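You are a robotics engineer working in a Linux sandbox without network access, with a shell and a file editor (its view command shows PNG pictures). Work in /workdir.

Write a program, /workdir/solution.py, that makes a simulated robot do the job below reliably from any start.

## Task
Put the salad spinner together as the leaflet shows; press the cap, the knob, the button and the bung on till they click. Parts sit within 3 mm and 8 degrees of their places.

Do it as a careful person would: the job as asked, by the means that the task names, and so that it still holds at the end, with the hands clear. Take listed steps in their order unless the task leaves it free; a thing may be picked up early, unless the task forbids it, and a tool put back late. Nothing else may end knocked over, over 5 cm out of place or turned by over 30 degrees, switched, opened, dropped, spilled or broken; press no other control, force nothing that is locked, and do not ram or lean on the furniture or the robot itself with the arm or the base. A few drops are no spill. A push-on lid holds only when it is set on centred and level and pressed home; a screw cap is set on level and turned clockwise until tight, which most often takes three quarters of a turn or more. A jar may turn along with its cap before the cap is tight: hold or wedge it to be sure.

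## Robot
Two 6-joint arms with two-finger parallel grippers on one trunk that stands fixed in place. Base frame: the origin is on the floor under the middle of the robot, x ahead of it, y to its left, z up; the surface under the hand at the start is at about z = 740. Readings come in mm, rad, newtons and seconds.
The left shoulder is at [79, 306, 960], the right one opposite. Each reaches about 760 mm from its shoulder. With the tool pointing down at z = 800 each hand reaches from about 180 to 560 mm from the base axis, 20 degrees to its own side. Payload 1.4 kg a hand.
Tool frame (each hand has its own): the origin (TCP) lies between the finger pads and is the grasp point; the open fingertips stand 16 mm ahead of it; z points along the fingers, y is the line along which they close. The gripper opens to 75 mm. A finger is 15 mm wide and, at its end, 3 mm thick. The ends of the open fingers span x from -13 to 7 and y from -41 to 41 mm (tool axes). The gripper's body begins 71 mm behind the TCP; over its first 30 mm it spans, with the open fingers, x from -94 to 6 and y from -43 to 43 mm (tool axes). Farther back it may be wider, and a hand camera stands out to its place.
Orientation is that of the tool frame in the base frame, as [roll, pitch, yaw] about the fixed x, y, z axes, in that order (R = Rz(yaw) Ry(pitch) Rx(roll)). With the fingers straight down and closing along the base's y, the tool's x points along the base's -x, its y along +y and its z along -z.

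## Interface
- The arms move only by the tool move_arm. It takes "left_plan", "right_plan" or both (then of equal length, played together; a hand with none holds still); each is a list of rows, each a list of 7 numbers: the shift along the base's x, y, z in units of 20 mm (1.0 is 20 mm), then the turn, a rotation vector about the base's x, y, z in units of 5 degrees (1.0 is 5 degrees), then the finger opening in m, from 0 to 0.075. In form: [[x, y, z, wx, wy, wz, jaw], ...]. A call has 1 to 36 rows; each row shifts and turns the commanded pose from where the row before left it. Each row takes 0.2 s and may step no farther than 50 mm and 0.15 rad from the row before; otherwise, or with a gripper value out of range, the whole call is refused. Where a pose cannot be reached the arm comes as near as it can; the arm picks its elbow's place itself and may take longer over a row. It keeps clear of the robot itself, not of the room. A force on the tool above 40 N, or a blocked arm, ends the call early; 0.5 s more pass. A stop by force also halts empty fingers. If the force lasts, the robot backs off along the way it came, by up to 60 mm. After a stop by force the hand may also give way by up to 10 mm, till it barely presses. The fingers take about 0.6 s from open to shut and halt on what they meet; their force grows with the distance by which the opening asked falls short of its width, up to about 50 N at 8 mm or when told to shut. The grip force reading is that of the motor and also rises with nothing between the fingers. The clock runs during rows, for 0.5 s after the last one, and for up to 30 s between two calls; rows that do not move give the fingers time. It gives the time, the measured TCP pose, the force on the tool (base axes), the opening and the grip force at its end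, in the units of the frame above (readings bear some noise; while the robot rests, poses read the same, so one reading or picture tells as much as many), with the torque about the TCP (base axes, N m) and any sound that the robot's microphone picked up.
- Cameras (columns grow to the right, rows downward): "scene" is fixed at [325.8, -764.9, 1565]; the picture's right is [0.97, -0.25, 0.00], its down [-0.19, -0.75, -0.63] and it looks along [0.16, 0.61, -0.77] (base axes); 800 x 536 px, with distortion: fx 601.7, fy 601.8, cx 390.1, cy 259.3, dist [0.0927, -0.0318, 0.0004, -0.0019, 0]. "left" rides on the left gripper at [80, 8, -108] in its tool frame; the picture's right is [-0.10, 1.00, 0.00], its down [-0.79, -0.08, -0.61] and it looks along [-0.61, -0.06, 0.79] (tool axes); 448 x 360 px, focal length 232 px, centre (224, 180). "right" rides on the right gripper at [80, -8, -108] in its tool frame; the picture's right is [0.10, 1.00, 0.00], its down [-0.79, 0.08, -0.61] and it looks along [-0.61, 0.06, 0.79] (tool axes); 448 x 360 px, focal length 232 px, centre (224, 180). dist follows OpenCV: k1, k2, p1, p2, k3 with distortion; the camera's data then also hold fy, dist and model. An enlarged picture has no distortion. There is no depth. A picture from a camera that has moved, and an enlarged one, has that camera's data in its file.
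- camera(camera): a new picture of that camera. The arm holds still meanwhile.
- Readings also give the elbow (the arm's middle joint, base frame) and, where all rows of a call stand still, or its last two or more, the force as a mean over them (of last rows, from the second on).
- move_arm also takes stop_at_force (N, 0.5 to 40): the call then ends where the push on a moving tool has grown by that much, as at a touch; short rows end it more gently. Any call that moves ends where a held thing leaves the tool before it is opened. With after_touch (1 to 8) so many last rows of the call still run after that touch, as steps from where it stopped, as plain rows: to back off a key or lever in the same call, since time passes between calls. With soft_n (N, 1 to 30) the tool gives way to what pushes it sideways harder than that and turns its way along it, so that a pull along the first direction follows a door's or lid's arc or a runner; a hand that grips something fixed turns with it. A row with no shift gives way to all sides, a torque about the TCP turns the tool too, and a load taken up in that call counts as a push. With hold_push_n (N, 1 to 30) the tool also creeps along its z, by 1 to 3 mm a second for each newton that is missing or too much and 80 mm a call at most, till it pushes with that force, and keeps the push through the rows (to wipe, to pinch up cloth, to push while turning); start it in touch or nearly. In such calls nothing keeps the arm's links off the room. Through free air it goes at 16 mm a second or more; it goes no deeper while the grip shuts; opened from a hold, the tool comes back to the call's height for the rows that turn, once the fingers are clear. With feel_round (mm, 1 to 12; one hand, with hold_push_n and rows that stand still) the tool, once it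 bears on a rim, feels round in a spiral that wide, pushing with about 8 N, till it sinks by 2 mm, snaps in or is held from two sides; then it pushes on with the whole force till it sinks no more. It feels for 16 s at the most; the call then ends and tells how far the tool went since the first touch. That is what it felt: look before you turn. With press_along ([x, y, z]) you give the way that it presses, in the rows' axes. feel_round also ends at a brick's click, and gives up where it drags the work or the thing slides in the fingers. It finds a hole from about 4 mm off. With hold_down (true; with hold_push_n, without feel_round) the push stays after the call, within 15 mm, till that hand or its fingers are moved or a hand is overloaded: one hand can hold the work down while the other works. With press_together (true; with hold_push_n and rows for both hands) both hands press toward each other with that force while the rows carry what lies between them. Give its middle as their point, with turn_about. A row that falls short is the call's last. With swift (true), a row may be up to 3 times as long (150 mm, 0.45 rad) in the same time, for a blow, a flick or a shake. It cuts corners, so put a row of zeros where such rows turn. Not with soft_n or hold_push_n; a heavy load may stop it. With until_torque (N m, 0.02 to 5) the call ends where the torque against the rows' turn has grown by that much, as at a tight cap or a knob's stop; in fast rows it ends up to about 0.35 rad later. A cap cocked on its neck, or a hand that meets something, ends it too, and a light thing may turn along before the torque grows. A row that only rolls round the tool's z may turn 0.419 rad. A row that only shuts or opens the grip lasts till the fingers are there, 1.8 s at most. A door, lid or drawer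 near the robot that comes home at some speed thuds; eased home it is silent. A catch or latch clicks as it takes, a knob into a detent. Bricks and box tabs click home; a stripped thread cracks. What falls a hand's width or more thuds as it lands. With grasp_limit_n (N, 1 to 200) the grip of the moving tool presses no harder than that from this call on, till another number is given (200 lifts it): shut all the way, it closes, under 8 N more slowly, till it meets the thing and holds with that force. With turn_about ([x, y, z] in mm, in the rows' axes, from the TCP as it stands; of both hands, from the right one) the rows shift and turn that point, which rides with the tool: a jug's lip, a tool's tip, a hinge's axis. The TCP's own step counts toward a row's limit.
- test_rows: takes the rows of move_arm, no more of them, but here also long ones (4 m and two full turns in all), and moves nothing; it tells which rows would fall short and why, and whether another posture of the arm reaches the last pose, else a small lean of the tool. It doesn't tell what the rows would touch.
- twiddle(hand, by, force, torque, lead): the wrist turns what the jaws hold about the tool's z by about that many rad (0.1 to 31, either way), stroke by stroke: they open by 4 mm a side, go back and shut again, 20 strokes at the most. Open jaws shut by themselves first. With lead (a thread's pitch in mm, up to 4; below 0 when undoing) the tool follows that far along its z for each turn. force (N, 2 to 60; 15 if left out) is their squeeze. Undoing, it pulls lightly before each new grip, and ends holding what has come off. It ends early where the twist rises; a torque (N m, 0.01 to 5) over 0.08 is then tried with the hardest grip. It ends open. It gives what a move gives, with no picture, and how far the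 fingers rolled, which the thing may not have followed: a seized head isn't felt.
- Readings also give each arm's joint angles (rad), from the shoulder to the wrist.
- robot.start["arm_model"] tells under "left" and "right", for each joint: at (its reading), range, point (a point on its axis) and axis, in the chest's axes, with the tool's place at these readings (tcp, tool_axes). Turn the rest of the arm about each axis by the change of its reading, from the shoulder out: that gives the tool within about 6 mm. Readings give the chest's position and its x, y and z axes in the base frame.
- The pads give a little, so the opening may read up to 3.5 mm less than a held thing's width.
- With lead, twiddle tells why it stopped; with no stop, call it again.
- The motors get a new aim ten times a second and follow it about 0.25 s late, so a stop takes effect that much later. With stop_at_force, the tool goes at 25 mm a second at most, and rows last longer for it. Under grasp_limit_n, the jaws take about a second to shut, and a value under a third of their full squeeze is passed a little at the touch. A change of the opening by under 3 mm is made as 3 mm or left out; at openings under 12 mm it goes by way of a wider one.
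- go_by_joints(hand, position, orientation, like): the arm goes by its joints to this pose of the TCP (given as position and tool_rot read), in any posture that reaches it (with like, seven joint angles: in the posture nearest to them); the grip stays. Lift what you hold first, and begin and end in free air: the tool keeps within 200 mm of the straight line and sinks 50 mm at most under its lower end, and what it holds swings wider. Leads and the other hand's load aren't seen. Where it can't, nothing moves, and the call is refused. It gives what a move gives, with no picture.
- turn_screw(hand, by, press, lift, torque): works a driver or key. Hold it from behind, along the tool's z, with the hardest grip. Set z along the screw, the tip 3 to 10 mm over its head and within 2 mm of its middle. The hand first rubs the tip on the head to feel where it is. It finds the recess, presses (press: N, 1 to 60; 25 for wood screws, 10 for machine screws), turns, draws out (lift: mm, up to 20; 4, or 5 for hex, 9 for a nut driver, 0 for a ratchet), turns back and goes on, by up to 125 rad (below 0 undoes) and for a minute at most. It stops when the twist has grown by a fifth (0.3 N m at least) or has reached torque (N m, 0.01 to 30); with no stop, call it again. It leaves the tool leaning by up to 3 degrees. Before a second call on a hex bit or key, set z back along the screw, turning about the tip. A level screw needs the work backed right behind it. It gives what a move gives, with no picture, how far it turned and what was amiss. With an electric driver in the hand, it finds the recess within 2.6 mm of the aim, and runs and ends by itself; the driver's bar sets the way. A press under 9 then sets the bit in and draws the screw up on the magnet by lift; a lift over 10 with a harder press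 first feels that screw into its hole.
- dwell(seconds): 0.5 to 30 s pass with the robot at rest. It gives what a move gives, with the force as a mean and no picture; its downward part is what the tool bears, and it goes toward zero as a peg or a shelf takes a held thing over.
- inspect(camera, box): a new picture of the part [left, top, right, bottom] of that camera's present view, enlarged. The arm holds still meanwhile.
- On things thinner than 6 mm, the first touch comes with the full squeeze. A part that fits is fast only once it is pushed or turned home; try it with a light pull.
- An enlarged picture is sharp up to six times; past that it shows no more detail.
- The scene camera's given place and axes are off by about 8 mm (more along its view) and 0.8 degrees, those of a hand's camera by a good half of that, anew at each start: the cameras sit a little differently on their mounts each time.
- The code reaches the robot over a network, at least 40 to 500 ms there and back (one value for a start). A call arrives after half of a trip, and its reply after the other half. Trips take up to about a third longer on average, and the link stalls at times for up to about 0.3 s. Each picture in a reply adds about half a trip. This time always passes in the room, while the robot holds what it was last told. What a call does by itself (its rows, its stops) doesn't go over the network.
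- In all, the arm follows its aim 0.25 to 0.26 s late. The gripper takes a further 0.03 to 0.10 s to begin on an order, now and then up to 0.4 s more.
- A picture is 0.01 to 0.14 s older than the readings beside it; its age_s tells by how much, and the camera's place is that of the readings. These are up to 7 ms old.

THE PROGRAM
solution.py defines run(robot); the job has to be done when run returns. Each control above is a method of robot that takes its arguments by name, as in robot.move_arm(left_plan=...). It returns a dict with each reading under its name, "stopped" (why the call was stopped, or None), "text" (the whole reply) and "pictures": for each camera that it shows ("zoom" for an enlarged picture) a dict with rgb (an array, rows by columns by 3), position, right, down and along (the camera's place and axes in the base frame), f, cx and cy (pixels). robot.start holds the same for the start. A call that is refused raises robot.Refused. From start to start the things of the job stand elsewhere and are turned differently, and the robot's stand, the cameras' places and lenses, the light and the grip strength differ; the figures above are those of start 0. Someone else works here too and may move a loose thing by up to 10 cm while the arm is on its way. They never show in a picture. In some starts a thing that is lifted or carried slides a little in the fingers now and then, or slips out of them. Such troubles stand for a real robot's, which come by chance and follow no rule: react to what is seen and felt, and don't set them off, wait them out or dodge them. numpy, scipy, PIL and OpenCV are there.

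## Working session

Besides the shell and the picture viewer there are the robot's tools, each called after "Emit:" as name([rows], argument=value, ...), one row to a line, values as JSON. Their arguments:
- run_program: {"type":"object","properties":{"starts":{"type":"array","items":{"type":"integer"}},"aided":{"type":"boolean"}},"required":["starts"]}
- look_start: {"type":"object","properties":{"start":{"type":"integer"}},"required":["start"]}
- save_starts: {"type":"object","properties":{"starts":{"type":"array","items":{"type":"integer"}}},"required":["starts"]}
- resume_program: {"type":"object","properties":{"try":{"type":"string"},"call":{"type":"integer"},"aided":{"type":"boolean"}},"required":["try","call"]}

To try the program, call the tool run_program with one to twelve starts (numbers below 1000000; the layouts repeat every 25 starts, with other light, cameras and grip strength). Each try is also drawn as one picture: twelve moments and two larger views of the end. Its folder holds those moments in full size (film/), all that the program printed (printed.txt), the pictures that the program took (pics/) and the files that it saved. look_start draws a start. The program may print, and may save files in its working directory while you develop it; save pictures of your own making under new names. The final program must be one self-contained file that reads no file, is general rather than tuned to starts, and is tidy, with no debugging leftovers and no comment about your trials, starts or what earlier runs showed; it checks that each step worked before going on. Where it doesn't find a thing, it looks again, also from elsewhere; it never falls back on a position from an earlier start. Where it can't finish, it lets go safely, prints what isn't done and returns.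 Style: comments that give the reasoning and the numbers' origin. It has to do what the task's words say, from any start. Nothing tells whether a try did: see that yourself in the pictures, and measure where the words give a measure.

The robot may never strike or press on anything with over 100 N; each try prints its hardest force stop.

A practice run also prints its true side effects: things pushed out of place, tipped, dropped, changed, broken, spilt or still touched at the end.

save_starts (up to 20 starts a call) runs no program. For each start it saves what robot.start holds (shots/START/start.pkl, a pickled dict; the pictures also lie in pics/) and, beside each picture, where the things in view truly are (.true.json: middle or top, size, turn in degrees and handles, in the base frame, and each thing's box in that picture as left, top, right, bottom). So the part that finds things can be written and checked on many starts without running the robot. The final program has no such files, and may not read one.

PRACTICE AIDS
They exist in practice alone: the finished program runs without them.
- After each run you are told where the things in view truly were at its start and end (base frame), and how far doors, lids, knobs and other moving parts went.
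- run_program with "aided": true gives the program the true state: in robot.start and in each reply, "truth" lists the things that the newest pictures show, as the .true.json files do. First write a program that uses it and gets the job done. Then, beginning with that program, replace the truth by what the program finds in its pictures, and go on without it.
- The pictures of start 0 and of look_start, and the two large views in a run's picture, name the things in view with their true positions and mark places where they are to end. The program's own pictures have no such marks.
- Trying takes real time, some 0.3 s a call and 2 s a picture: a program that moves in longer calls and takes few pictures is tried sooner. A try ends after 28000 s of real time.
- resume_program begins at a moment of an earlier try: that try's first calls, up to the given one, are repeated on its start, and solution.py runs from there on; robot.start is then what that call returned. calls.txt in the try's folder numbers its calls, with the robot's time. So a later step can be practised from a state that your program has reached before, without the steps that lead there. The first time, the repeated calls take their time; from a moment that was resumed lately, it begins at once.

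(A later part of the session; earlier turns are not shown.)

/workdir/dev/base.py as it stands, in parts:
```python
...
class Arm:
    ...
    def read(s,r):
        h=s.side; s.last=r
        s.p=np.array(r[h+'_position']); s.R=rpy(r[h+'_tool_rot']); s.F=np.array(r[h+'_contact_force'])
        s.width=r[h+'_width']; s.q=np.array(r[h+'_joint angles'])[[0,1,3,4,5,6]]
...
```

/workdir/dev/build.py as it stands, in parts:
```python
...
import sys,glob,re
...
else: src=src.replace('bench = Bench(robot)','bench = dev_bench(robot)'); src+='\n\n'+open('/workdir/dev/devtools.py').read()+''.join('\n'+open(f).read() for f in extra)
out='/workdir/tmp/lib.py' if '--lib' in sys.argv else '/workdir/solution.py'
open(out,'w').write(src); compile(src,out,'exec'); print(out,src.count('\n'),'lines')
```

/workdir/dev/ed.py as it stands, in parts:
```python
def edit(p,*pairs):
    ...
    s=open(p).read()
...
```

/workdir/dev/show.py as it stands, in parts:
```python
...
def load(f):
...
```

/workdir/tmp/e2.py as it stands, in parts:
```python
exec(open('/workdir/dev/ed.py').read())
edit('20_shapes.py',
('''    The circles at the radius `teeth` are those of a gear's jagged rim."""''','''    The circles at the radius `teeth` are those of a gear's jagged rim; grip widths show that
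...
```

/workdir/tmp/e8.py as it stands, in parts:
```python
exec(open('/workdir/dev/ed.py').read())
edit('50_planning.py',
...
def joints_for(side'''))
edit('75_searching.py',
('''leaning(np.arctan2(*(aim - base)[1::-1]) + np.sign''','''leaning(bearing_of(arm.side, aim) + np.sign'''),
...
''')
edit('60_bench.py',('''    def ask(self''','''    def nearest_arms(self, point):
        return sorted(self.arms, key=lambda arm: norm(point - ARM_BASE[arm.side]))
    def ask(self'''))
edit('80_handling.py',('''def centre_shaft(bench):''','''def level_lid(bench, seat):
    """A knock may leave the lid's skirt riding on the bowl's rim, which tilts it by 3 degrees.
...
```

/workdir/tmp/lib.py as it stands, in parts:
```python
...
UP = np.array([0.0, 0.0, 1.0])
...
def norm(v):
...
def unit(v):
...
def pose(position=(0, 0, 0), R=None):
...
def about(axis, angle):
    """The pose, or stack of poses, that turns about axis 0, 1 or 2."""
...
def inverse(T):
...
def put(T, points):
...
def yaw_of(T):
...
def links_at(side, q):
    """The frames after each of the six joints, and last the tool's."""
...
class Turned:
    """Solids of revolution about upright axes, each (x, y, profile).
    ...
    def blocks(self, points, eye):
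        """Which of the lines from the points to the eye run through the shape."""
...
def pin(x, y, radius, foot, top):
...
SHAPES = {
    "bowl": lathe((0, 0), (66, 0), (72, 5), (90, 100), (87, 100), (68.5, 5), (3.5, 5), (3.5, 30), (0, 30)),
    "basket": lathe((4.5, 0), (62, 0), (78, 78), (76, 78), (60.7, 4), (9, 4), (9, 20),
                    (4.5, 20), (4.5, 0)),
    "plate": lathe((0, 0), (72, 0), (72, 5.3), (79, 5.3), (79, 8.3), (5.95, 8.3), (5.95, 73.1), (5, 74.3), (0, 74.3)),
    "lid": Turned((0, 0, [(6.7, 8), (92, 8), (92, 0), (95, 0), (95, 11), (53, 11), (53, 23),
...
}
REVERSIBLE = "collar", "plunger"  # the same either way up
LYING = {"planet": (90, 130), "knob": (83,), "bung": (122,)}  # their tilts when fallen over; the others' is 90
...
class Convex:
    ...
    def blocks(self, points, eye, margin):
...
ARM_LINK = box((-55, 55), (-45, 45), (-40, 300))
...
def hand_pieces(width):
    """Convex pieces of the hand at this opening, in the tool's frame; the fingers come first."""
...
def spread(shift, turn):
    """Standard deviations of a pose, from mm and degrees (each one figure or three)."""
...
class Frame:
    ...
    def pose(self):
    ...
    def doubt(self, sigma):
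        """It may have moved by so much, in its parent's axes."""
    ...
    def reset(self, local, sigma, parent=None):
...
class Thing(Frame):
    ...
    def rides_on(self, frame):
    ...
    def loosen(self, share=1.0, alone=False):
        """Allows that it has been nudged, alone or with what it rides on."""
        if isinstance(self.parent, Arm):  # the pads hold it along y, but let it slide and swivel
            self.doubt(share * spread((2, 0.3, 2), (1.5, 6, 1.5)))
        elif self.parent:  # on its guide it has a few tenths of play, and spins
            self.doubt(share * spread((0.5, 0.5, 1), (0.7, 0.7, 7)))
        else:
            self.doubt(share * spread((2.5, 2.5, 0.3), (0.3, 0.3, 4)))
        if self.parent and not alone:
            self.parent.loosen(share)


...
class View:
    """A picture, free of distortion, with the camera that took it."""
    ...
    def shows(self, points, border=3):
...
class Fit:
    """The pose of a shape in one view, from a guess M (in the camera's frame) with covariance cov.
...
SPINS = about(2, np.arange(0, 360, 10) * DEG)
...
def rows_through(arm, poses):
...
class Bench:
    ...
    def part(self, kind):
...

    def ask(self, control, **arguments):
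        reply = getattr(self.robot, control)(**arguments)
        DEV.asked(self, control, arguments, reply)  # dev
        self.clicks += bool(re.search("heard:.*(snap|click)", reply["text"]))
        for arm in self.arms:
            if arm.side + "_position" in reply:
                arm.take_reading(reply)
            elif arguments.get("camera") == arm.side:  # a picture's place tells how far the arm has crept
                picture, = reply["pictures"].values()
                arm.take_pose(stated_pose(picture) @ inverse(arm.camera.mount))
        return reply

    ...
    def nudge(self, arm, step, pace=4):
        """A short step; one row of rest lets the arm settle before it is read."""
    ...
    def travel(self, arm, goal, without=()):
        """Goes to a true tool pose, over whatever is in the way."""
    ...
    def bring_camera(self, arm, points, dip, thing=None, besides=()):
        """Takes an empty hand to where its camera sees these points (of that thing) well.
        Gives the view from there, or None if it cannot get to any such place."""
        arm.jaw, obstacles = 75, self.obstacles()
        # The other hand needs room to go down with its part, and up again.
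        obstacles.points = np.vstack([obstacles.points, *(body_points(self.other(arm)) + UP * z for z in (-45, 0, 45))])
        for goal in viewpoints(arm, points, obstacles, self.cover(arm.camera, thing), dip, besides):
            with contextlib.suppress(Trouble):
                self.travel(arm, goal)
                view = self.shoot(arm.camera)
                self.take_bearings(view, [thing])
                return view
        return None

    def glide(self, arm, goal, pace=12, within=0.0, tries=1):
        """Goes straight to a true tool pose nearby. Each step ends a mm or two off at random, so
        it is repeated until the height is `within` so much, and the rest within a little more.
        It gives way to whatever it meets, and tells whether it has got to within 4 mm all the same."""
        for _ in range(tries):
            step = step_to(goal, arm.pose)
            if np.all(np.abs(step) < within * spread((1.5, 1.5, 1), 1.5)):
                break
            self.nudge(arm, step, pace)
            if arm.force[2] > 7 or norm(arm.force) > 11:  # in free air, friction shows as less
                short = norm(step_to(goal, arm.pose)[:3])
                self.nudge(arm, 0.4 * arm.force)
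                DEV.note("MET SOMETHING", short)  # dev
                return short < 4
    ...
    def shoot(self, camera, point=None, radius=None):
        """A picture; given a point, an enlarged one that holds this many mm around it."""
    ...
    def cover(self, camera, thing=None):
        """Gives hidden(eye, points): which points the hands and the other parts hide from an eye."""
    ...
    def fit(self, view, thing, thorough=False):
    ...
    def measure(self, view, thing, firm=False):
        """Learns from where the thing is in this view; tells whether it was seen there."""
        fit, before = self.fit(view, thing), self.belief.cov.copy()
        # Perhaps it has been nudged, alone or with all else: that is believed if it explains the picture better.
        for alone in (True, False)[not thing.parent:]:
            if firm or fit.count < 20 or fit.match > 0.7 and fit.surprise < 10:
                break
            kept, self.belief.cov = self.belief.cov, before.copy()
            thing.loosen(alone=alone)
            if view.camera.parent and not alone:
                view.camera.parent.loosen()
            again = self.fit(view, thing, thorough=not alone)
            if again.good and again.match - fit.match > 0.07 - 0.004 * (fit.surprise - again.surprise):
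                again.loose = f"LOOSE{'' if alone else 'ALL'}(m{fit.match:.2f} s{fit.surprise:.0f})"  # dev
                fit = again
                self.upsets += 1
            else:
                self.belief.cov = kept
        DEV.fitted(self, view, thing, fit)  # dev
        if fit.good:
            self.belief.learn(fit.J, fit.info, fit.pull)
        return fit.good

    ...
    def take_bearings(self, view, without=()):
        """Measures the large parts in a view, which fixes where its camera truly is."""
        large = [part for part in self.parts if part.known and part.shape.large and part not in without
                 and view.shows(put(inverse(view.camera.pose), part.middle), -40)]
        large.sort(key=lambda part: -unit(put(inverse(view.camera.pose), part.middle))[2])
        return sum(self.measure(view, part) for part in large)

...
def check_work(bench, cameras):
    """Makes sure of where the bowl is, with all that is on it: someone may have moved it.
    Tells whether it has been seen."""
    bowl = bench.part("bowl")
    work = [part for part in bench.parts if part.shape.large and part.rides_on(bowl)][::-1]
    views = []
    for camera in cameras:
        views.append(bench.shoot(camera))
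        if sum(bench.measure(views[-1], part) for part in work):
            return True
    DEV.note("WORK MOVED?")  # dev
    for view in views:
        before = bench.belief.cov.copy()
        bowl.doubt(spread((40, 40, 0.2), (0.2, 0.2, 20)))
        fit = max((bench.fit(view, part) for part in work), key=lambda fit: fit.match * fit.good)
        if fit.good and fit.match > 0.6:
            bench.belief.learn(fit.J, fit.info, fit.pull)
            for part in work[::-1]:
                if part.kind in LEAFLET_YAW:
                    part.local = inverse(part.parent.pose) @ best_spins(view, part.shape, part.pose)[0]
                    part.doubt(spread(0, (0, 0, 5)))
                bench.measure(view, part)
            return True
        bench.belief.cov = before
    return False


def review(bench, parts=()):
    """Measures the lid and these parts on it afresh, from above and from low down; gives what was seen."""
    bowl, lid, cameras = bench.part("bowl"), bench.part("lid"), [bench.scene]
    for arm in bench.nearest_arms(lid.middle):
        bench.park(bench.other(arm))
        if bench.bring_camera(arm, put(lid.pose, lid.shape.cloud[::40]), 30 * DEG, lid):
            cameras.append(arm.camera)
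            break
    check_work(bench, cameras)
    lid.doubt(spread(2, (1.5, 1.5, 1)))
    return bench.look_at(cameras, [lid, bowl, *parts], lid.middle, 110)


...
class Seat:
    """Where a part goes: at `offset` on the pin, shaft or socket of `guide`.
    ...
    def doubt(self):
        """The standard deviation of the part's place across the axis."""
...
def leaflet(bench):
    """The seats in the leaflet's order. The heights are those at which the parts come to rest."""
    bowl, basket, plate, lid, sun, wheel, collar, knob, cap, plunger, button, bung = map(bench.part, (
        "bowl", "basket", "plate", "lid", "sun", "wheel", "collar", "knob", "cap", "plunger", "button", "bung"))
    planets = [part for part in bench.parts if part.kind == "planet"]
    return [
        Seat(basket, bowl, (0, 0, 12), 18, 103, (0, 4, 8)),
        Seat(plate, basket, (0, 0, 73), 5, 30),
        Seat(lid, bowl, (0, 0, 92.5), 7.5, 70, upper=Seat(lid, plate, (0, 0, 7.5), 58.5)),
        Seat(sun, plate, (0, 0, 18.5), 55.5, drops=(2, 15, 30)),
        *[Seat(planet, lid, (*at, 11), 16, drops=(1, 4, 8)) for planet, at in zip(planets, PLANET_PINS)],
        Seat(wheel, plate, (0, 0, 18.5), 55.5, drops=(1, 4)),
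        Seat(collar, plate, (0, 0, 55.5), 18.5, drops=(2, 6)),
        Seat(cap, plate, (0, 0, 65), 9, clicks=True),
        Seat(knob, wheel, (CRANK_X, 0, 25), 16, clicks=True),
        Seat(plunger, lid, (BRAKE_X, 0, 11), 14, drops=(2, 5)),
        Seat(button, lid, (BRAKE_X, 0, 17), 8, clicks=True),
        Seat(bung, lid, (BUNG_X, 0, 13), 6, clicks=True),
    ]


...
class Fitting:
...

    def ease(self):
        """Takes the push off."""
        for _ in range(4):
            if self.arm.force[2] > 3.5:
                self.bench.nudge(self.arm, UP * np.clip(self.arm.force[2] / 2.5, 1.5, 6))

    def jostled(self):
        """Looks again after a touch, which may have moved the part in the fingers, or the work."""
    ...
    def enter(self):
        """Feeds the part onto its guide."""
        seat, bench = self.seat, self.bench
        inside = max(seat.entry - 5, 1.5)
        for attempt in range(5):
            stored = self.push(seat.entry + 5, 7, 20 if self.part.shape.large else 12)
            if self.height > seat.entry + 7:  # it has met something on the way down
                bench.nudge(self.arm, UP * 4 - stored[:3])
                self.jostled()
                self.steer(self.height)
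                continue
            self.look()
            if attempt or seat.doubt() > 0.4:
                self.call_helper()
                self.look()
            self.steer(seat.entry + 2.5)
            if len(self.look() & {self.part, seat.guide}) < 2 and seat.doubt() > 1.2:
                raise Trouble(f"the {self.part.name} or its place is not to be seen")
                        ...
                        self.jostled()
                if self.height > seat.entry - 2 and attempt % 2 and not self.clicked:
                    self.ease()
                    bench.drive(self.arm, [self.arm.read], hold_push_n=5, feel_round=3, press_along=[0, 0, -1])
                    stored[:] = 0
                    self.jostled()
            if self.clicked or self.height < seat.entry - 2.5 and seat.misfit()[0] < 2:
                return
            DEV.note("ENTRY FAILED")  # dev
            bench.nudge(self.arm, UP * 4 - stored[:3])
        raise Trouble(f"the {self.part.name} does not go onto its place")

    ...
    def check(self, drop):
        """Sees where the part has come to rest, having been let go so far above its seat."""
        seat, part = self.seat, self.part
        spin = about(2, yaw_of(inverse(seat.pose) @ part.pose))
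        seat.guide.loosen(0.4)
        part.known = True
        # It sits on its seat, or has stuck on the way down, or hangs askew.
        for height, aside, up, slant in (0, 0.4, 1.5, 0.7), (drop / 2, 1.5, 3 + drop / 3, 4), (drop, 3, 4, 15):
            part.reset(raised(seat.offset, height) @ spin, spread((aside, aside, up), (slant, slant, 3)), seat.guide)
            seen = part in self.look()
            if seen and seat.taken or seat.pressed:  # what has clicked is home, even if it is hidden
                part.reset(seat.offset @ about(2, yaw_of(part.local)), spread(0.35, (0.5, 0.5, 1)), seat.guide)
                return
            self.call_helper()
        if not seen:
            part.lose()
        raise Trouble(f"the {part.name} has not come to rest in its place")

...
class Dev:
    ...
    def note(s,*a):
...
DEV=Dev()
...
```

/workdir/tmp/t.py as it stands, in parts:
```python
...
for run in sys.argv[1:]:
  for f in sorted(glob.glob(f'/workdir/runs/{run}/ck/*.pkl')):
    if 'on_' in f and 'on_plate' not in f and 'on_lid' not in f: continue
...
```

```bash
cd /workdir && python3 - <<'E'
exec(open('/workdir/dev/ed.py').read())
edit('30_belief.py',("self.doubt(share * spread((0.5, 0.5, 1), (0.7, 0.7, 7)))","self.doubt(share * spread(0.5, (0.7, 0.7, 7)))"))
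edit('20_shapes.py',('''REVERSIBLE = ''','''CRANK_PIN = Turned(pin(0, 0, 4, 0, 16))
REVERSIBLE = '''))
edit('60_bench.py',('''    def ask(self, control''','''    def landmarks(self):
        """The large parts, but for the basket once it is in: its rim would be taken for the plate's."""
        return [part for part in self.parts
                if part.known and part.shape.large and not (part.kind == "basket" and part.parent)]

    def ask(self, control'''),
('''        large = [part for part in self.parts if part.known and part.shape.large and part not in without
                 and view.shows(put(inverse(view.camera.pose), part.middle), -40)]
''','''        large = [part for part in self.landmarks()
                 if part not in without and view.shows(put(inverse(view.camera.pose), part.middle), -40)]
'''),
('''            if again.good and again.match - fit.match > 0.07 - 0.004 * (fit.surprise - again.surprise):
''','''            gain = again.match - fit.match + 0.004 * (fit.surprise - again.surprise)
            if again.good and again.count >= 20 and gain > 0.07:
'''),
('''                self.travel(arm, goal)
                view = self.shoot(arm.camera)
                self.take_bearings(view, [thing])
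                return view
        return None
''','''                self.travel(arm, goal)
                if self.other(arm).load:
                    self.leave_room(arm)
                view = self.shoot(arm.camera)
                self.take_bearings(view, [thing])
                return view
        return None

    def leave_room(self, arm):
        """Backs off for as long as the robot would halt the other hand, near its present axis, for this arm's sake."""
        other = self.other(arm)
        away = unit(arm.pose[:3, 3] - other.pose[:3, 3])
        poses = [other.read] + [pose(12 * away + UP * z) @ other.read for z in (30, 0, -30, -60)]
        for _ in range(4):
            if "other arm" not in self.ask("test_rows", **{other.side + "_plan": rows_through(other, poses)})["text"]:
                break
            DEV.note("LEAVING ROOM")  # dev
            self.travel(arm, pose(25 * away) @ arm.pose)
'''))
edit('75_searching.py',('''    work = [part for part in bench.parts if part.shape.large and part.rides_on(bowl)][::-1]
''','''    work = [part for part in bench.landmarks() if part.rides_on(bowl)][::-1]
'''),
('''def review(bench''','''def follow_crank(bench, cameras):
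    """The wheel spins at a touch; its pin, or the knob on that, shows how it stands."""
    wheel, knob = bench.part("wheel"), bench.part("knob")
    views = [bench.shoot(camera, wheel.middle + 25 * UP, 65) for camera in cameras]
    shape, covers = knob.shape if knob.parent is wheel else CRANK_PIN, [
        bench.cover(view.camera, knob if knob.parent is wheel else None) for view in views]
'''+'''

def review(bench'''))
edit('80_handling.py',("Seat(plate, basket, (0, 0, 73), 5, 30),","Seat(plate, bowl, (0, 0, 85), 5, 30),  # the bowl shows where the basket is"),
('''                part.reset(seat.offset @ about(2, yaw_of(part.local)), spread(0.35, (0.5, 0.5, 1)), seat.guide)
''','''                play = part.local[:3, 3] * (1, 1, 0) * part.shape.large  # the small parts have next to none
                part.reset(pose(play) @ seat.offset @ about(2, yaw_of(part.local)), spread(0.35, (0.5, 0.5, 1)), seat.guide)
'''),
('''            DEV.note("ENTRY FAILED")  # dev
            bench.nudge(self.arm, UP * 4 - stored[:3])
''','''            DEV.note("ENTRY FAILED")  # dev
            self.back_off(stored)
'''),
('''                bench.nudge(self.arm, UP * 4 - stored[:3])
                self.jostled()
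''','''                self.back_off(stored)
                self.jostled()
'''),
('''    def ease(self):
''','''    def back_off(self, stored):
        """Takes back the stored step, as far as the springs can have held it, and rises clear."""
        self.bench.nudge(self.arm, UP * 4 - np.clip(stored[:3], (-4, -4, -14), (4, 4, 0)))

    def ease(self):
'''))
E
cat > dev/cranktest.py <<'E'
"""how well the pin / knob tells the wheel's spin, on recorded views"""
exec(open('/workdir/tmp/lib.py').read()); DEV.quiet=True
import glob
class Cam: pass
def hidden_for(rec,camname,skip):
    covers=[(T,SHAPES[k],{}) for k,T,me in rec['parts'] if k not in skip]
    for side,T,w,q in rec['arms']:
        own=side==camname
        covers+=[(T,p,{'margin':1 if own else 2}) for p in hand_pieces(round(w))[:5 if own else None]]
        if not own: covers+=[(L,ARM_LINK,{'margin':5}) for L in links_at(side,q)[1:3]]
    eye=rec['cam']
    def hid(p):
        P=put(eye,p); hit=np.zeros(len(p),bool)
        for T,s,m in covers:
            if norm(put(T,s.middle)-P.mean(0))<s.size+400:
                b=inverse(T); hit|=s.blocks(put(b,P),put(b,eye[:3,3]),**m)
        return hit
    return hid
BARE=Turned((0, 0, [(6.7, 0), (47, 0), (47, 25), (12, 25), (12, 37), (6.7, 37), (6.7, 0)]))
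for run in sys.argv[1:]:
  cks={os.path.basename(f)[5:-4]:int(os.path.basename(f)[:4]) for f in glob.glob(f'/workdir/runs/{run}/ck/*.pkl')}
  n=0
  for f in sorted(glob.glob(f'/workdir/runs/{run}/v/*.pkl')):
    k=int(os.path.basename(f)[:4])
    if k<cks['collar']-4: continue
    name,pic,recs=pickle.load(open(f,'rb')); rec=recs[-1]
    W=[T for kk,T,me in rec['parts'] if kk=='wheel'][0]; K=[T for kk,T,me in rec['parts'] if kk=='knob']
    on=bool(K) and norm((inverse(W)@K[0])[:3,3]-(33,0,25))<1
    if not on and K and norm(K[0][:2,3]-W[:2,3])<60: continue
    pic['rgb']=cv2.imdecode(pic['rgb'],1); c=Cam(); c.name=name; view=View(c,pic)
    M=inverse(rec['cam'])@W; px=view.f/norm(M[:3,3])
    if px<1.2 or not view.shows(put(M,np.array([[33,0,30],[-33,0,30],[0,33,30],[0,-33,30]]))).sum()>=3: continue
    n+=1
    if n%2: continue
    keep=SHAPES['wheel']; SHAPES['wheel']=BARE; hid=hidden_for(rec,name,['knob'] if on else []); SHAPES['wheel']=keep
    sh=SHAPES['knob'] if on else CRANK_PIN; t=time.time()
    fits=[Fit(view,sh,M@s@pose((33,0,25)),np.diag(spread(2,0.3)**2),hid,starts=1) for s in SPINS]
    m=np.array([(f.match-0.6)*f.length*(f.count>=8) for f in fits]); far=m[2:-1]; i=far.argmax()+2
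    print(run[-3:],k,name[0],'knob' if on else 'pin ',f'px{px:.1f} here m{fits[0].match:.2f} L{fits[0].length:.0f} {m[0]:.1f} | other {i*10} m{fits[i].match:.2f} L{fits[i].length:.0f} {m[i]:.1f}','<<<' if m[i]>m[0] else '',f'{time.time()-t:.1f}s')
E
python3 dev/build.py --lib; OMP_NUM_THREADS=1 timeout 500 python3 dev/cranktest.py 032_start132 032_start127 032_start137 | cut -c1-110
```

```text
/workdir/tmp/lib.py 2742 lines
132 476 s pin  px3.8 here m0.00 L0 -0.0 | other 20 m0.00 L0 -0.0  0.2s
132 495 r pin  px1.2 here m0.68 L88 6.9 | other 20 m0.66 L72 4.4  0.5s
132 499 s pin  px4.2 here m0.00 L0 -0.0 | other 20 m0.00 L0 -0.0  0.1s
132 502 s pin  px4.2 here m0.00 L0 -0.0 | other 20 m0.00 L0 -0.0  0.2s
132 507 s pin  px4.2 here m0.00 L0 -0.0 | other 20 m0.00 L0 -0.0  0.2s
132 510 r pin  px4.6 here m0.00 L0 -0.0 | other 20 m0.00 L0 -0.0  0.6s
132 512 l pin  px3.5 here m0.74 L80 10.9 | other 40 m0.00 L0 -0.0  0.7s
132 523 s pin  px4.2 here m0.00 L0 -0.0 | other 20 m0.00 L0 -0.0  0.3s
132 552 r pin  px1.2 here m0.72 L77 9.1 | other 140 m0.00 L0 -0.0  0.5s
132 556 s pin  px4.2 here m0.00 L0 -0.0 | other 20 m0.00 L0 -0.0  0.2s
132 559 s pin  px4.2 here m0.00 L0 -0.0 | other 20 m0.00 L0 -0.0  0.2s
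132 564 s pin  px4.2 here m0.00 L0 -0.0 | other 20 m0.00 L0 -0.0  0.2s
132 567 r pin  px4.2 here m0.00 L0 -0.0 | other 20 m0.00 L0 -0.0  0.5s
132 569 l pin  px4.6 here m0.79 L64 12.2 | other 340 m0.71 L75 8.1  0.7s
132 583 s pin  px4.2 here m0.00 L0 -0.0 | other 20 m0.00 L0 -0.0  0.2s
132 670 l knob px3.5 here m0.95 L145 51.1 | other 340 m0.74 L142 20.3  0.8s
132 695 s knob px4.2 here m0.00 L0 -0.0 | other 20 m0.00 L0 -0.0  0.1s
132 708 s knob px4.2 here m0.00 L0 -0.0 | other 70 m0.92 L47 14.9 <<< 0.3s
132 726 s knob px4.2 here m0.00 L0 -0.0 | other 60 m0.91 L48 14.7 <<< 0.3s
132 758 l knob px3.0 here m0.33 L36 -9.7 | other 40 m0.00 L0 -0.0 <<< 0.5s
132 768 s knob px4.2 here m0.30 L78 -23.4 | other 70 m0.92 L48 15.2 <<< 0.5s
132 777 s knob px4.2 here m0.30 L81 -24.3 | other 70 m0.92 L48 15.6 <<< 0.6s
132 812 s knob px4.2 here m0.00 L0 -0.0 | other 20 m0.00 L0 -0.0  0.3s
132 823 s knob px4.2 here m0.00 L0 -0.0 | other 20 m0.00 L0 -0.0  0.5s
132 839 s knob px4.2 here m0.00 L0 -0.0 | other 20 m0.00 L0 -0.0  0.4s
132 851 s knob px2.4 here m0.16 L188 -82.1 | other 90 m0.92 L192 61.9 <<< 0.8s
127 1028 s pin  px3.4 here m0.00 L0 -0.0 | other 20 m0.00 L0 -0.0  0.3s
127 1047 r pin  px1.2 here m0.73 L90 11.9 | other 340 m0.72 L78 9.6  0.4s
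127 1050 r pin  px4.4 here m0.00 L0 -0.0 | other 20 m0.00 L0 -0.0  0.5s
127 1053 r pin  px4.4 here m0.00 L0 -0.0 | other 20 m0.00 L0 -0.0  0.5s
127 1058 r pin  px4.4 here m0.00 L0 -0.0 | other 20 m0.00 L0 -0.0  0.5s
127 1062 r pin  px4.4 here m0.00 L0 -0.0 | other 20 m0.00 L0 -0.0  0.5s
127 1076 r pin  px4.6 here m0.77 L17 2.8 | other 340 m0.82 L18 4.0 <<< 0.9s
127 1078 l pin  px4.4 here m0.78 L61 10.8 | other 340 m0.80 L61 11.9 <<< 0.7s
127 1099 s pin  px3.4 here m0.67 L70 5.0 | other 340 m0.67 L84 5.5 <<< 0.4s
127 1102 s pin  px3.4 here m0.72 L70 8.3 | other 340 m0.67 L84 6.2  0.3s
127 1107 s pin  px3.4 here m0.68 L84 6.7 | other 70 m0.00 L0 -0.0  0.4s
127 1111 s pin  px3.5 here m0.78 L71 12.7 | other 70 m0.00 L0 -0.0  0.4s
127 1131 s pin  px3.5 here m0.69 L69 5.9 | other 60 m0.00 L0 -0.0  0.4s
127 1225 s knob px3.4 here m0.67 L163 12.1 | other 120 m0.00 L0 -0.0  0.6s
127 1243 l knob px3.5 here m0.00 L0 -0.0 | other 20 m0.00 L0 -0.0  0.4s
127 1252 s knob px3.4 here m0.89 L172 49.7 | other 180 m0.00 L0 -0.0  0.7s
127 1261 s knob px3.5 here m0.91 L167 51.1 | other 180 m0.00 L0 -0.0  0.8s
127 1303 l knob px3.0 here m0.82 L66 14.4 | other 20 m0.76 L70 10.8  0.8s
127 1306 s knob px3.5 here m0.90 L198 60.1 | other 190 m0.00 L0 -0.0  0.8s
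127 1319 s knob px3.5 here m0.90 L198 60.5 | other 200 m0.00 L0 -0.0  0.8s
127 1336 s knob px3.5 here m0.91 L198 62.0 | other 20 m0.74 L175 25.2  0.8s
127 1360 s knob px3.5 here m0.79 L197 38.0 | other 20 m0.79 L197 37.7  1.0s
127 1370 s knob px3.4 here m0.79 L198 38.3 | other 20 m0.77 L198 34.1  0.9s
127 1387 s knob px3.5 here m0.80 L198 39.5 | other 20 m0.80 L198 38.8  1.0s
127 1403 s knob px2.4 here m0.91 L196 61.3 | other 20 m0.84 L171 40.7  0.9s
137 480 s pin  px3.7 here m0.67 L85 6.0 | other 110 m0.00 L0 -0.0  0.7s
137 501 r pin  px4.5 here m0.00 L0 -0.0 | other 20 m0.00 L0 -0.0  0.5s
137 505 r pin  px4.5 here m0.00 L0 -0.0 | other 20 m0.00 L0 -0.0  0.5s
137 510 r pin  px4.5 here m0.00 L0 -0.0 | other 20 m0.00 L0 -0.0  0.5s
137 514 r pin  px4.6 here m0.00 L0 -0.0 | other 20 m0.00 L0 -0.0  0.5s
137 531 r pin  px4.6 here m0.00 L0 -0.0 | other 20 m0.00 L0 -0.0  0.6s
137 535 r pin  px4.6 here m0.00 L0 -0.0 | other 20 m0.00 L0 -0.0  0.6s
137 538 r pin  px4.6 here m0.00 L0 -0.0 | other 20 m0.00 L0 -0.0  0.6s
137 542 r pin  px4.5 here m0.00 L0 -0.0 | other 20 m0.00 L0 -0.0  0.6s
137 556 r pin  px4.8 here m0.86 L12 3.1 | other 30 m0.14 L20 -9.2  1.0s
137 558 l pin  px4.2 here m0.83 L76 17.6 | other 20 m0.81 L61 12.6  0.6s
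137 579 s pin  px3.7 here m0.71 L73 7.8 | other 340 m0.69 L85 7.5  0.6s
137 582 s pin  px3.7 here m0.76 L72 11.8 | other 340 m0.60 L84 0.1  0.6s
137 587 s pin  px3.7 here m0.77 L72 12.3 | other 340 m0.71 L84 9.1  0.7s
137 591 s pin  px3.7 here m0.75 L72 11.1 | other 80 m0.00 L0 -0.0  0.7s
137 606 s pin  px3.7 here m0.73 L72 9.7 | other 110 m0.00 L0 -0.0  0.7s
137 707 l knob px3.0 here m0.89 L189 55.7 | other 20 m0.63 L162 4.4  0.8s
137 729 s knob px3.7 here m0.87 L130 35.8 | other 30 m0.22 L91 -34.7  1.0s
137 742 s knob px3.7 here m0.88 L123 34.0 | other 170 m0.00 L0 -0.0  0.9s
137 759 s knob px3.7 here m0.87 L124 33.8 | other 180 m0.00 L0 -0.0  1.0s
137 791 l knob px2.9 here m0.88 L49 13.9 | other 340 m0.76 L51 8.0  0.5s
137 799 l knob px3.2 here m0.91 L13 4.2 | other 340 m0.81 L26 5.4 <<< 0.5s
137 804 l knob px3.2 here m0.74 L23 3.2 | other 340 m0.85 L24 6.1 <<< 0.5s
137 808 l knob px3.2 here m0.82 L22 4.9 | other 340 m0.78 L22 3.9  0.6s
137 822 s knob px3.7 here m0.89 L139 39.6 | other 170 m0.00 L0 -0.0  0.9s
137 855 s knob px3.8 here m0.85 L227 57.3 | other 210 m0.09 L117 -59.7  1.0s
137 872 s knob px3.7 here m0.84 L228 54.4 | other 210 m0.08 L125 -64.6  1.0s
137 888 s knob px2.4 here m0.00 L0 -0.0 | other 20 m0.00 L0 -0.0  0.1s
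```

```bash
cd /workdir && wc -l src/*.py && cat src/75_searching.py
```

```text
   163 src/10_geometry.py
   222 src/20_shapes.py
   220 src/30_belief.py
   220 src/40_fitting.py
   382 src/50_planning.py
   279 src/60_bench.py
   290 src/70_finding.py
   169 src/75_searching.py
   472 src/80_handling.py
   179 src/90_job.py
  2596 total

# ======================================================================================
# Looking round
# ======================================================================================


def survey(bench):
    """Finds the boards and the parts, and learns on the way how the arms differ from their readings."""
    large = [part for part in bench.parts if part.shape.large]
    for arm in bench.arms:
        bench.park(arm)
    view = bench.shoot(bench.scene)
    spot(bench, view, large)
    slopes = board_slopes(bench, view)
    for arm in bench.arms:
        base = ARM_BASE[arm.side]
        near = sorted((part.middle for part in large if part.known), key=lambda middle: norm(middle - base))
        aim = np.mean(near[:2] or [(450, base[1] / 2, BOARD_Z)], axis=0)
        checks = 0
        # Four postures that between them turn every joint: (heading, lean, distance, opening).
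        for heading, lean, far, opening in (0, 5, 340, 75), (45, 20, 300, 40), (-40, 10, 320, 75), (10, 42, 330, 55):
            T = leaning(bearing_of(arm.side, aim) + np.sign(base[1]) * heading * DEG, lean * DEG)
            eye = T @ arm.camera.local
            T[:3, 3] = aim - eye[:3, 3] - far * unit(eye[:3, :3] @ [0, -0.2, 1])  # just over the fingers
            T[2, 3], arm.jaw = max(T[2, 3], 910), opening  # 70 mm above the tallest part
            if np.isfinite(strain(arm, T)):
                with contextlib.suppress(Trouble):
                    bench.travel(arm, T)
            if checks < 3:
                checks += bench.check_fingers(arm)
            view = bench.shoot(arm.camera)
            if bench.take_bearings(view):
                slopes += board_slopes(bench, view)
            spot(bench, view, large)
        bench.park(arm)
    if not search(bench, large):
        raise Trouble("not all of the large parts are to be seen")
    find_boards(bench, slopes)
    view = bench.shoot(bench.scene)
    for thing in bench.boards + large:
        bench.measure(view, thing)
    for part in large:
        settle(bench, part)
    search(bench, bench.parts)  # what is not found now may show once the large parts are gone


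def search(bench, parts):
    """Looks for those of the parts that are not known; tells whether all have been found.

    The cameras first look from where they are. Then a hand takes its camera to wherever the
    table has been seen least, beginning near where a lost part was last."""
    grid = MAP[::12, ::12].reshape(-1, 3)
    grid = grid[bench.in_area(grid)]
    grid[:, 2] = bench.ground(grid + 1000 * UP) + 8
    unseen = np.ones(len(grid))
    for part in parts:
        if not part.known and part.pose[2, 3]:
            unseen += 12 * np.exp(-0.5 * (norm(grid[:, :2] - part.middle[:2]) / 80) ** 2)
    neighbours = norm(grid[:, None] - grid) < 70

    def look(view, worth):
        spot(bench, view, parts)
        eye = view.camera.pose
        seen = view.shows(put(inverse(eye), grid), 12) & ~bench.cover(view.camera)(eye[:3, 3], grid)
        # Under half a pixel to the mm, a small part is easily missed.
        unseen[seen] *= 1 - worth * ramp(view.f / norm(grid[seen] - eye[:3, 3]), 0.25, 0.6)

    for arm in bench.arms:
        if not all(part.known for part in parts) and bench.in_area(arm.pose[:3, 3]):
            look(bench.shoot(arm.camera), 0.6)
    for turn in range(12):
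        if all(part.known for part in parts):
            return True
        if turn % 6 == 0:
            for arm in bench.arms:
                bench.park(arm)
            view = bench.shoot(bench.scene)
            bench.take_bearings(view)
            look(view, 0.8)
            continue
        patch = neighbours[np.argmax(neighbours @ unseen ** 2)]
        patch &= unseen > 0.5 * unseen[patch].max()
        for arm in bench.nearest_arms(grid[patch].mean(0)):
            bench.park(bench.other(arm))
            if view := bench.bring_camera(arm, grid[patch], 70 * DEG):
                look(view, 0.85)
                break
        unseen[patch] *= 0.5
    return all(part.known for part in parts)


def examine(bench, part):
    """Judges how a small part lies from three sides: from one, that is easily mistaken."""
    points, radius, sightings, cameras = put(part.pose, part.shape.cloud[::7]), part.shape.size + 25, [], [bench.scene]

    def sight(camera):
        part.known = False  # its own colour is to count as unexplained
        sightings.append(Sighting(bench, bench.shoot(camera, part.middle, radius), part.kind, part.middle))
        part.known = True

    for arm in bench.nearest_arms(part.middle):
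        bench.park(bench.other(arm))
        for dip in 45 * DEG, 60 * DEG:
            if bench.bring_camera(arm, points, dip, part, [unit(part.middle - seen.eye[:3, 3]) for seen in sightings]):
                sight(arm.camera)
        if sightings:
            cameras.insert(0, arm.camera)
            break
    sight(bench.scene)
    sightings = [seen for seen in sightings if seen.sure]
    readings = [part.pose] + [seen.pose for seen in sightings]
    readings += [T @ part.shape.flip for T in readings[1:] if part.kind not in REVERSIBLE]
    ranks = [sum(seen.judge(T)[0] for seen in sightings) for T in readings]
    DEV.note("EXAMINE", part.kind, *[f"t{tilt_of(T) / DEG:.0f}:{r:.1f}" for T, r in zip(readings, ranks)])  # dev
    if max(ranks) > ranks[0] + 0.15:
        part.reset(readings[np.argmax(ranks)], spread(6, 5))
    if not bench.look_at(cameras, [part], part.middle, radius):
        part.lose()
        raise Trouble(f"the {part.name} is not where it seemed to be")
    if not part.parent:
        settle(bench, part)


def check_work(bench, cameras):
    """Makes sure of where the bowl is, with all that is on it: someone may have moved it.
    Tells whether it has been seen."""
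    bowl = bench.part("bowl")
    work = [part for part in bench.landmarks() if part.rides_on(bowl)][::-1]
    views = []
    for camera in cameras:
        views.append(bench.shoot(camera))
        if sum(bench.measure(views[-1], part) for part in work):
            return True
    DEV.note("WORK MOVED?")  # dev
    for view in views:
        before = bench.belief.cov.copy()
        bowl.doubt(spread((40, 40, 0.2), (0.2, 0.2, 20)))
        fit = max((bench.fit(view, part) for part in work), key=lambda fit: fit.match * fit.good)
        if fit.good and fit.match > 0.6:
            bench.belief.learn(fit.J, fit.info, fit.pull)
            for part in work[::-1]:
                if part.kind in LEAFLET_YAW:
                    part.local = inverse(part.parent.pose) @ best_spins(view, part.shape, part.pose)[0]
                    part.doubt(spread(0, (0, 0, 5)))
                bench.measure(view, part)
            return True
        bench.belief.cov = before
    return False


def follow_crank(bench, cameras):
    """The wheel spins at a touch; its pin, or the knob on that, shows how it stands."""
    wheel, knob = bench.part("wheel"), bench.part("knob")
    views = [bench.shoot(camera, wheel.middle + 25 * UP, 65) for camera in cameras]
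    shape, covers = knob.shape if knob.parent is wheel else CRANK_PIN, [
        bench.cover(view.camera, knob if knob.parent is wheel else None) for view in views]


def review(bench, parts=()):
    """Measures the lid and these parts on it afresh, from above and from low down; gives what was seen."""
    bowl, lid, cameras = bench.part("bowl"), bench.part("lid"), [bench.scene]
    for arm in bench.nearest_arms(lid.middle):
        bench.park(bench.other(arm))
        if bench.bring_camera(arm, put(lid.pose, lid.shape.cloud[::40]), 30 * DEG, lid):
            cameras.append(arm.camera)
            break
    check_work(bench, cameras)
    lid.doubt(spread(2, (1.5, 1.5, 1)))
    return bench.look_at(cameras, [lid, bowl, *parts], lid.middle, 110)
```

```bash
cd /workdir && cat src/90_job.py && cat dev/cranktest.py
```

```text
# ======================================================================================
# The job
# ======================================================================================


def resting_places(bench, carry, part):
    """Poses in which a held part may be set down: where it stood, or else at some free spot."""
    source, grip = carry.source.pose, carry.grip
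    if tilt_of(source) < 5 * DEG and source[2, 3] < BOARD_Z + 10:
        yield source
    for rest in rests_for(part, bench.obstacles([part])):
        costs = rest.cost(carry.arm, grip)[0]
        if np.isfinite(costs.min()):
            yield rest.pose @ grip.holds[costs.argmin()] @ inverse(carry.take)
    yield source


def free_hands(bench, carry):
    """After a mishap: sets down what a hand still holds, and lifts the hands clear."""
    for arm in bench.arms:
        for goal in resting_places(bench, carry, arm.load) if arm.load else ():
            with contextlib.suppress(Trouble):
                put_by(bench, arm, goal)
            if not arm.load:
                break
        if arm.load:
            raise Trouble(f"the {arm.load.name} cannot be set down")
        if bench.obstacles().gaps(arm.pose, hand_pieces(round(arm.width))).min() < 8:
            if arm.jaw == 0 and arm.width > 0.8:
                bench.set_jaw(arm, arm.width + 2 * LEAST_GAP)
            with contextlib.suppress(Trouble):
                bench.lift(arm, 30)


def make_room(bench):
    """The spinner would bar the way to parts that lie close behind the bowl. Where that is so,
    the bowl is first set nearer, on the table between the boards."""
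    bowl, boards = bench.part("bowl"), bench.obstacles().boards
    spinner = np.r_[bowl.shape.cloud, SHAPES["lid"].cloud + UP * bowl.shape.height]
    small = np.array([part.middle for part in bench.parts if part.known and not part.shape.large]).reshape(-1, 3)

    def hindrance(at):
        return awkwardness(small, 25, Obstacles([spinner + at], boards)).sum()

    spots = free_spots(bowl, bench.obstacles([bowl]))
    # Nearer than 370 mm, the hands would lack room between the spinner and the trunk.
    spots = spots[(spots[:, 2] == TABLE_Z) & (spots[:, 0] > 370) & (spots[:, 3] > 14), :3]
    here = bowl.pose[:3, 3]
    best = min(spots, key=lambda at: hindrance(at) + norm(at - here) / 100, default=here)
    DEV.note("hindrance", here, hindrance(here), best, hindrance(best))  # dev
    return pose(best) if hindrance(best) < hindrance(here) - 2 else None  # a small gain is not worth the move


def move_bowl(bench):
    bowl = bench.part("bowl")
    for _ in range(4):
        carry = None
        try:
            if not search(bench, [bowl]):
                raise Trouble("the bowl is not to be seen")
            if (goal := make_room(bench)) is None:
                return
            obstacles = bench.obstacles([bowl])
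            carry = Carry(bench.arms, "bowl", Station(bowl.pose, obstacles, 14), Station(goal, obstacles))
            if not carry:
                return
            take(bench, bowl, carry)
            put_by(bench, carry.arm, goal @ carry.leave @ inverse(carry.take))
            if bowl.known:
                return
        except Trouble as trouble:
            print(f"Moving the bowl: {trouble}.")
            DEV.note("TROUBLE", trouble)  # dev
            free_hands(bench, carry)


def plan_for(bench, seat, failed):
    """The next carry on the part's way to its seat, and the station at that seat."""
    part = seat.part
    aside, height, _ = seat.misfit()
    # A part that hangs on its guide has to be drawn straight off it.
    obstacles, on_guide = bench.obstacles([part]), aside < 8 and height > -5
    source = Station(part.pose, obstacles, max(25, seat.rise - height + 3) if on_guide else 25, failed=failed)
    target = Station(seat.pose, obstacles, seat.rise, seat.drops)
    carry = plan_carry(bench.arms, part, source, target)
    if part.kind in REVERSIBLE and tilt_of(part.pose) > 45 * DEG:  # either end may go down
        other = plan_carry(bench.arms, part, Station(part.pose @ part.shape.flip, obstacles, failed=failed), target)
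        if other.total < carry.total:
            carry, part.local = other, part.local @ part.shape.flip
    return carry, target


def mount(bench, seat):
    """Gets one part onto its seat. A go that only shoves it or puts it by for a better grip is no failure."""
    part, failures, failed, examined = seat.part, 0, [], False
    for _ in range(16):
        carry = None
        try:
            if not search(bench, [part]):
                failures += 2
                raise Trouble(f"the {part.name} is nowhere to be seen")
            if not (examined or part.shape.large) and (failures or tilt_of(part.pose) > 3 * DEG):
                examine(bench, part)
            examined = True
            carry, target = plan_for(bench, seat, failed)
            if not carry:
                if part.shape.large:
                    raise Trouble(f"no grip takes the {part.name} to its place")
                shove(bench, part)
                examined = False
                continue
            DEV.planned(part, carry, target)  # dev
            take(bench, part, carry)
            if carry.target is not target:
                put_by(bench, carry.arm, carry.target.pose @ carry.leave @ inverse(carry.take))
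                continue
            Fitting(bench, seat, carry).run()
            return
        except (Trouble, bench.robot.Refused, np.linalg.LinAlgError) as trouble:
            print(f"Fitting the {part.name}: {trouble}.")
            DEV.note("TROUBLE", trouble)  # dev
            free_hands(bench, carry)
            failures, failed, examined = failures + 1, failed + [carry] * bool(carry), False
            if failures > 6:
                break
    raise Trouble(f"the {part.name} could not be fitted")


def assemble(bench, seats):
    """Fits the parts in order, and last looks at all that shows from outside."""
    lid = next(seat for seat in seats if seat.part.kind == "lid")
    for seat in seats:
        if seats.index(seat) < FIRST - 1: seat.done = True; continue  # dev
        checkpoint(bench, seat.part.kind, seats.index(seat) + 1)  # dev
        mount(bench, seat)
        DEV.truth(bench, seat.part)  # dev
        if lid.done:
            with contextlib.suppress(Trouble):  # there is another chance after the next part
                level_lid(bench, lid)
    checkpoint(bench, "end", 99)  # dev
    outer = [seat for seat in seats if seat.clicks or seat.part.kind == "wheel"]
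    seen = review(bench, [seat.part for seat in outer])
    for seat in outer:
        DEV.note("END", seat.part.kind, seat.part in seen, np.array(seat.misfit()) / (1, 1, DEG))  # dev
        seat.done = seat.part in seen and seat.taken
    DEV.note("END lid tilt", tilt_of(lid.part.pose) / DEG, np.array(lid.misfit()) / (1, 1, DEG))  # dev
    lid.done = False
    level_lid(bench, lid)
    lid.done = True


def withdraw(bench):
    """Leaves the hands empty and clear of the work."""
    for arm in bench.arms:
        if arm.load:  # it has found no resting place, so it is lowered till it touches what lies below
            with contextlib.suppress(Trouble):
                bench.drive(arm, [raised(arm.read, TABLE_Z - arm.load.middle[2])], 12, stop_at_force=15)
            arm.load = None
            bench.set_jaw(arm, 75)
    for arm in bench.arms:
        with contextlib.suppress(Trouble):
            bench.park(arm)


def run(robot):
    bench = Bench(robot)
    seats = leaflet(bench)
    try:
        survey(bench)
        DEV.truth(bench)  # dev
        move_bowl(bench)
        assemble(bench, seats)
    except (Trouble, robot.Refused) as trouble:
        print(f"Giving up: {trouble}.")
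    withdraw(bench)
    missing = [seat.part.name for seat in seats if not seat.done]
    print("Not seen to be in place: " + ", ".join(missing) + "." if missing else "The salad spinner is put together.")
    DEV.flush()  # dev
"""how well the pin / knob tells the wheel's spin, on recorded views"""
exec(open('/workdir/tmp/lib.py').read()); DEV.quiet=True
import glob
class Cam: pass
def hidden_for(rec,camname,skip):
    covers=[(T,SHAPES[k],{}) for k,T,me in rec['parts'] if k not in skip]
    for side,T,w,q in rec['arms']:
        own=side==camname
        covers+=[(T,p,{'margin':1 if own else 2}) for p in hand_pieces(round(w))[:5 if own else None]]
        if not own: covers+=[(L,ARM_LINK,{'margin':5}) for L in links_at(side,q)[1:3]]
    eye=rec['cam']
    def hid(p):
        P=put(eye,p); hit=np.zeros(len(p),bool)
        for T,s,m in covers:
            if norm(put(T,s.middle)-P.mean(0))<s.size+400:
                b=inverse(T); hit|=s.blocks(put(b,P),put(b,eye[:3,3]),**m)
        return hit
    return hid
BARE=Turned((0, 0, [(6.7, 0), (47, 0), (47, 25), (12, 25), (12, 37), (6.7, 37), (6.7, 0)]))
for run in sys.argv[1:]:
  cks={os.path.basename(f)[5:-4]:int(os.path.basename(f)[:4]) for f in glob.glob(f'/workdir/runs/{run}/ck/*.pkl')}
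  n=0
  for f in sorted(glob.glob(f'/workdir/runs/{run}/v/*.pkl')):
    k=int(os.path.basename(f)[:4])
    if k<cks['collar']-4: continue
    name,pic,recs=pickle.load(open(f,'rb')); rec=recs[-1]
    W=[T for kk,T,me in rec['parts'] if kk=='wheel'][0]; K=[T for kk,T,me in rec['parts'] if kk=='knob']
    on=bool(K) and norm((inverse(W)@K[0])[:3,3]-(33,0,25))<1
    if not on and K and norm(K[0][:2,3]-W[:2,3])<60: continue
    pic['rgb']=cv2.imdecode(pic['rgb'],1); c=Cam(); c.name=name; view=View(c,pic)
    M=inverse(rec['cam'])@W; px=view.f/norm(M[:3,3])
    if px<1.2 or not view.shows(put(M,np.array([[33,0,30],[-33,0,30],[0,33,30],[0,-33,30]]))).sum()>=3: continue
    n+=1
    if n%2: continue
    keep=SHAPES['wheel']; SHAPES['wheel']=BARE; hid=hidden_for(rec,name,['knob'] if on else []); SHAPES['wheel']=keep
    sh=SHAPES['knob'] if on else CRANK_PIN; t=time.time()
    fits=[Fit(view,sh,M@s@pose((33,0,25)),np.diag(spread(2,0.3)**2),hid,starts=1) for s in SPINS]
    m=np.array([(f.match-0.6)*f.length*(f.count>=8) for f in fits]); far=m[2:-1]; i=far.argmax()+2
    print(run[-3:],k,name[0],'knob' if on else 'pin ',f'px{px:.1f} here m{fits[0].match:.2f} L{fits[0].length:.0f} {m[0]:.1f} | other {i*10} m{fits[i].match:.2f} L{fits[i].length:.0f} {m[i]:.1f}','<<<' if m[i]>m[0] else '',f'{time.time()-t:.1f}s')
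```

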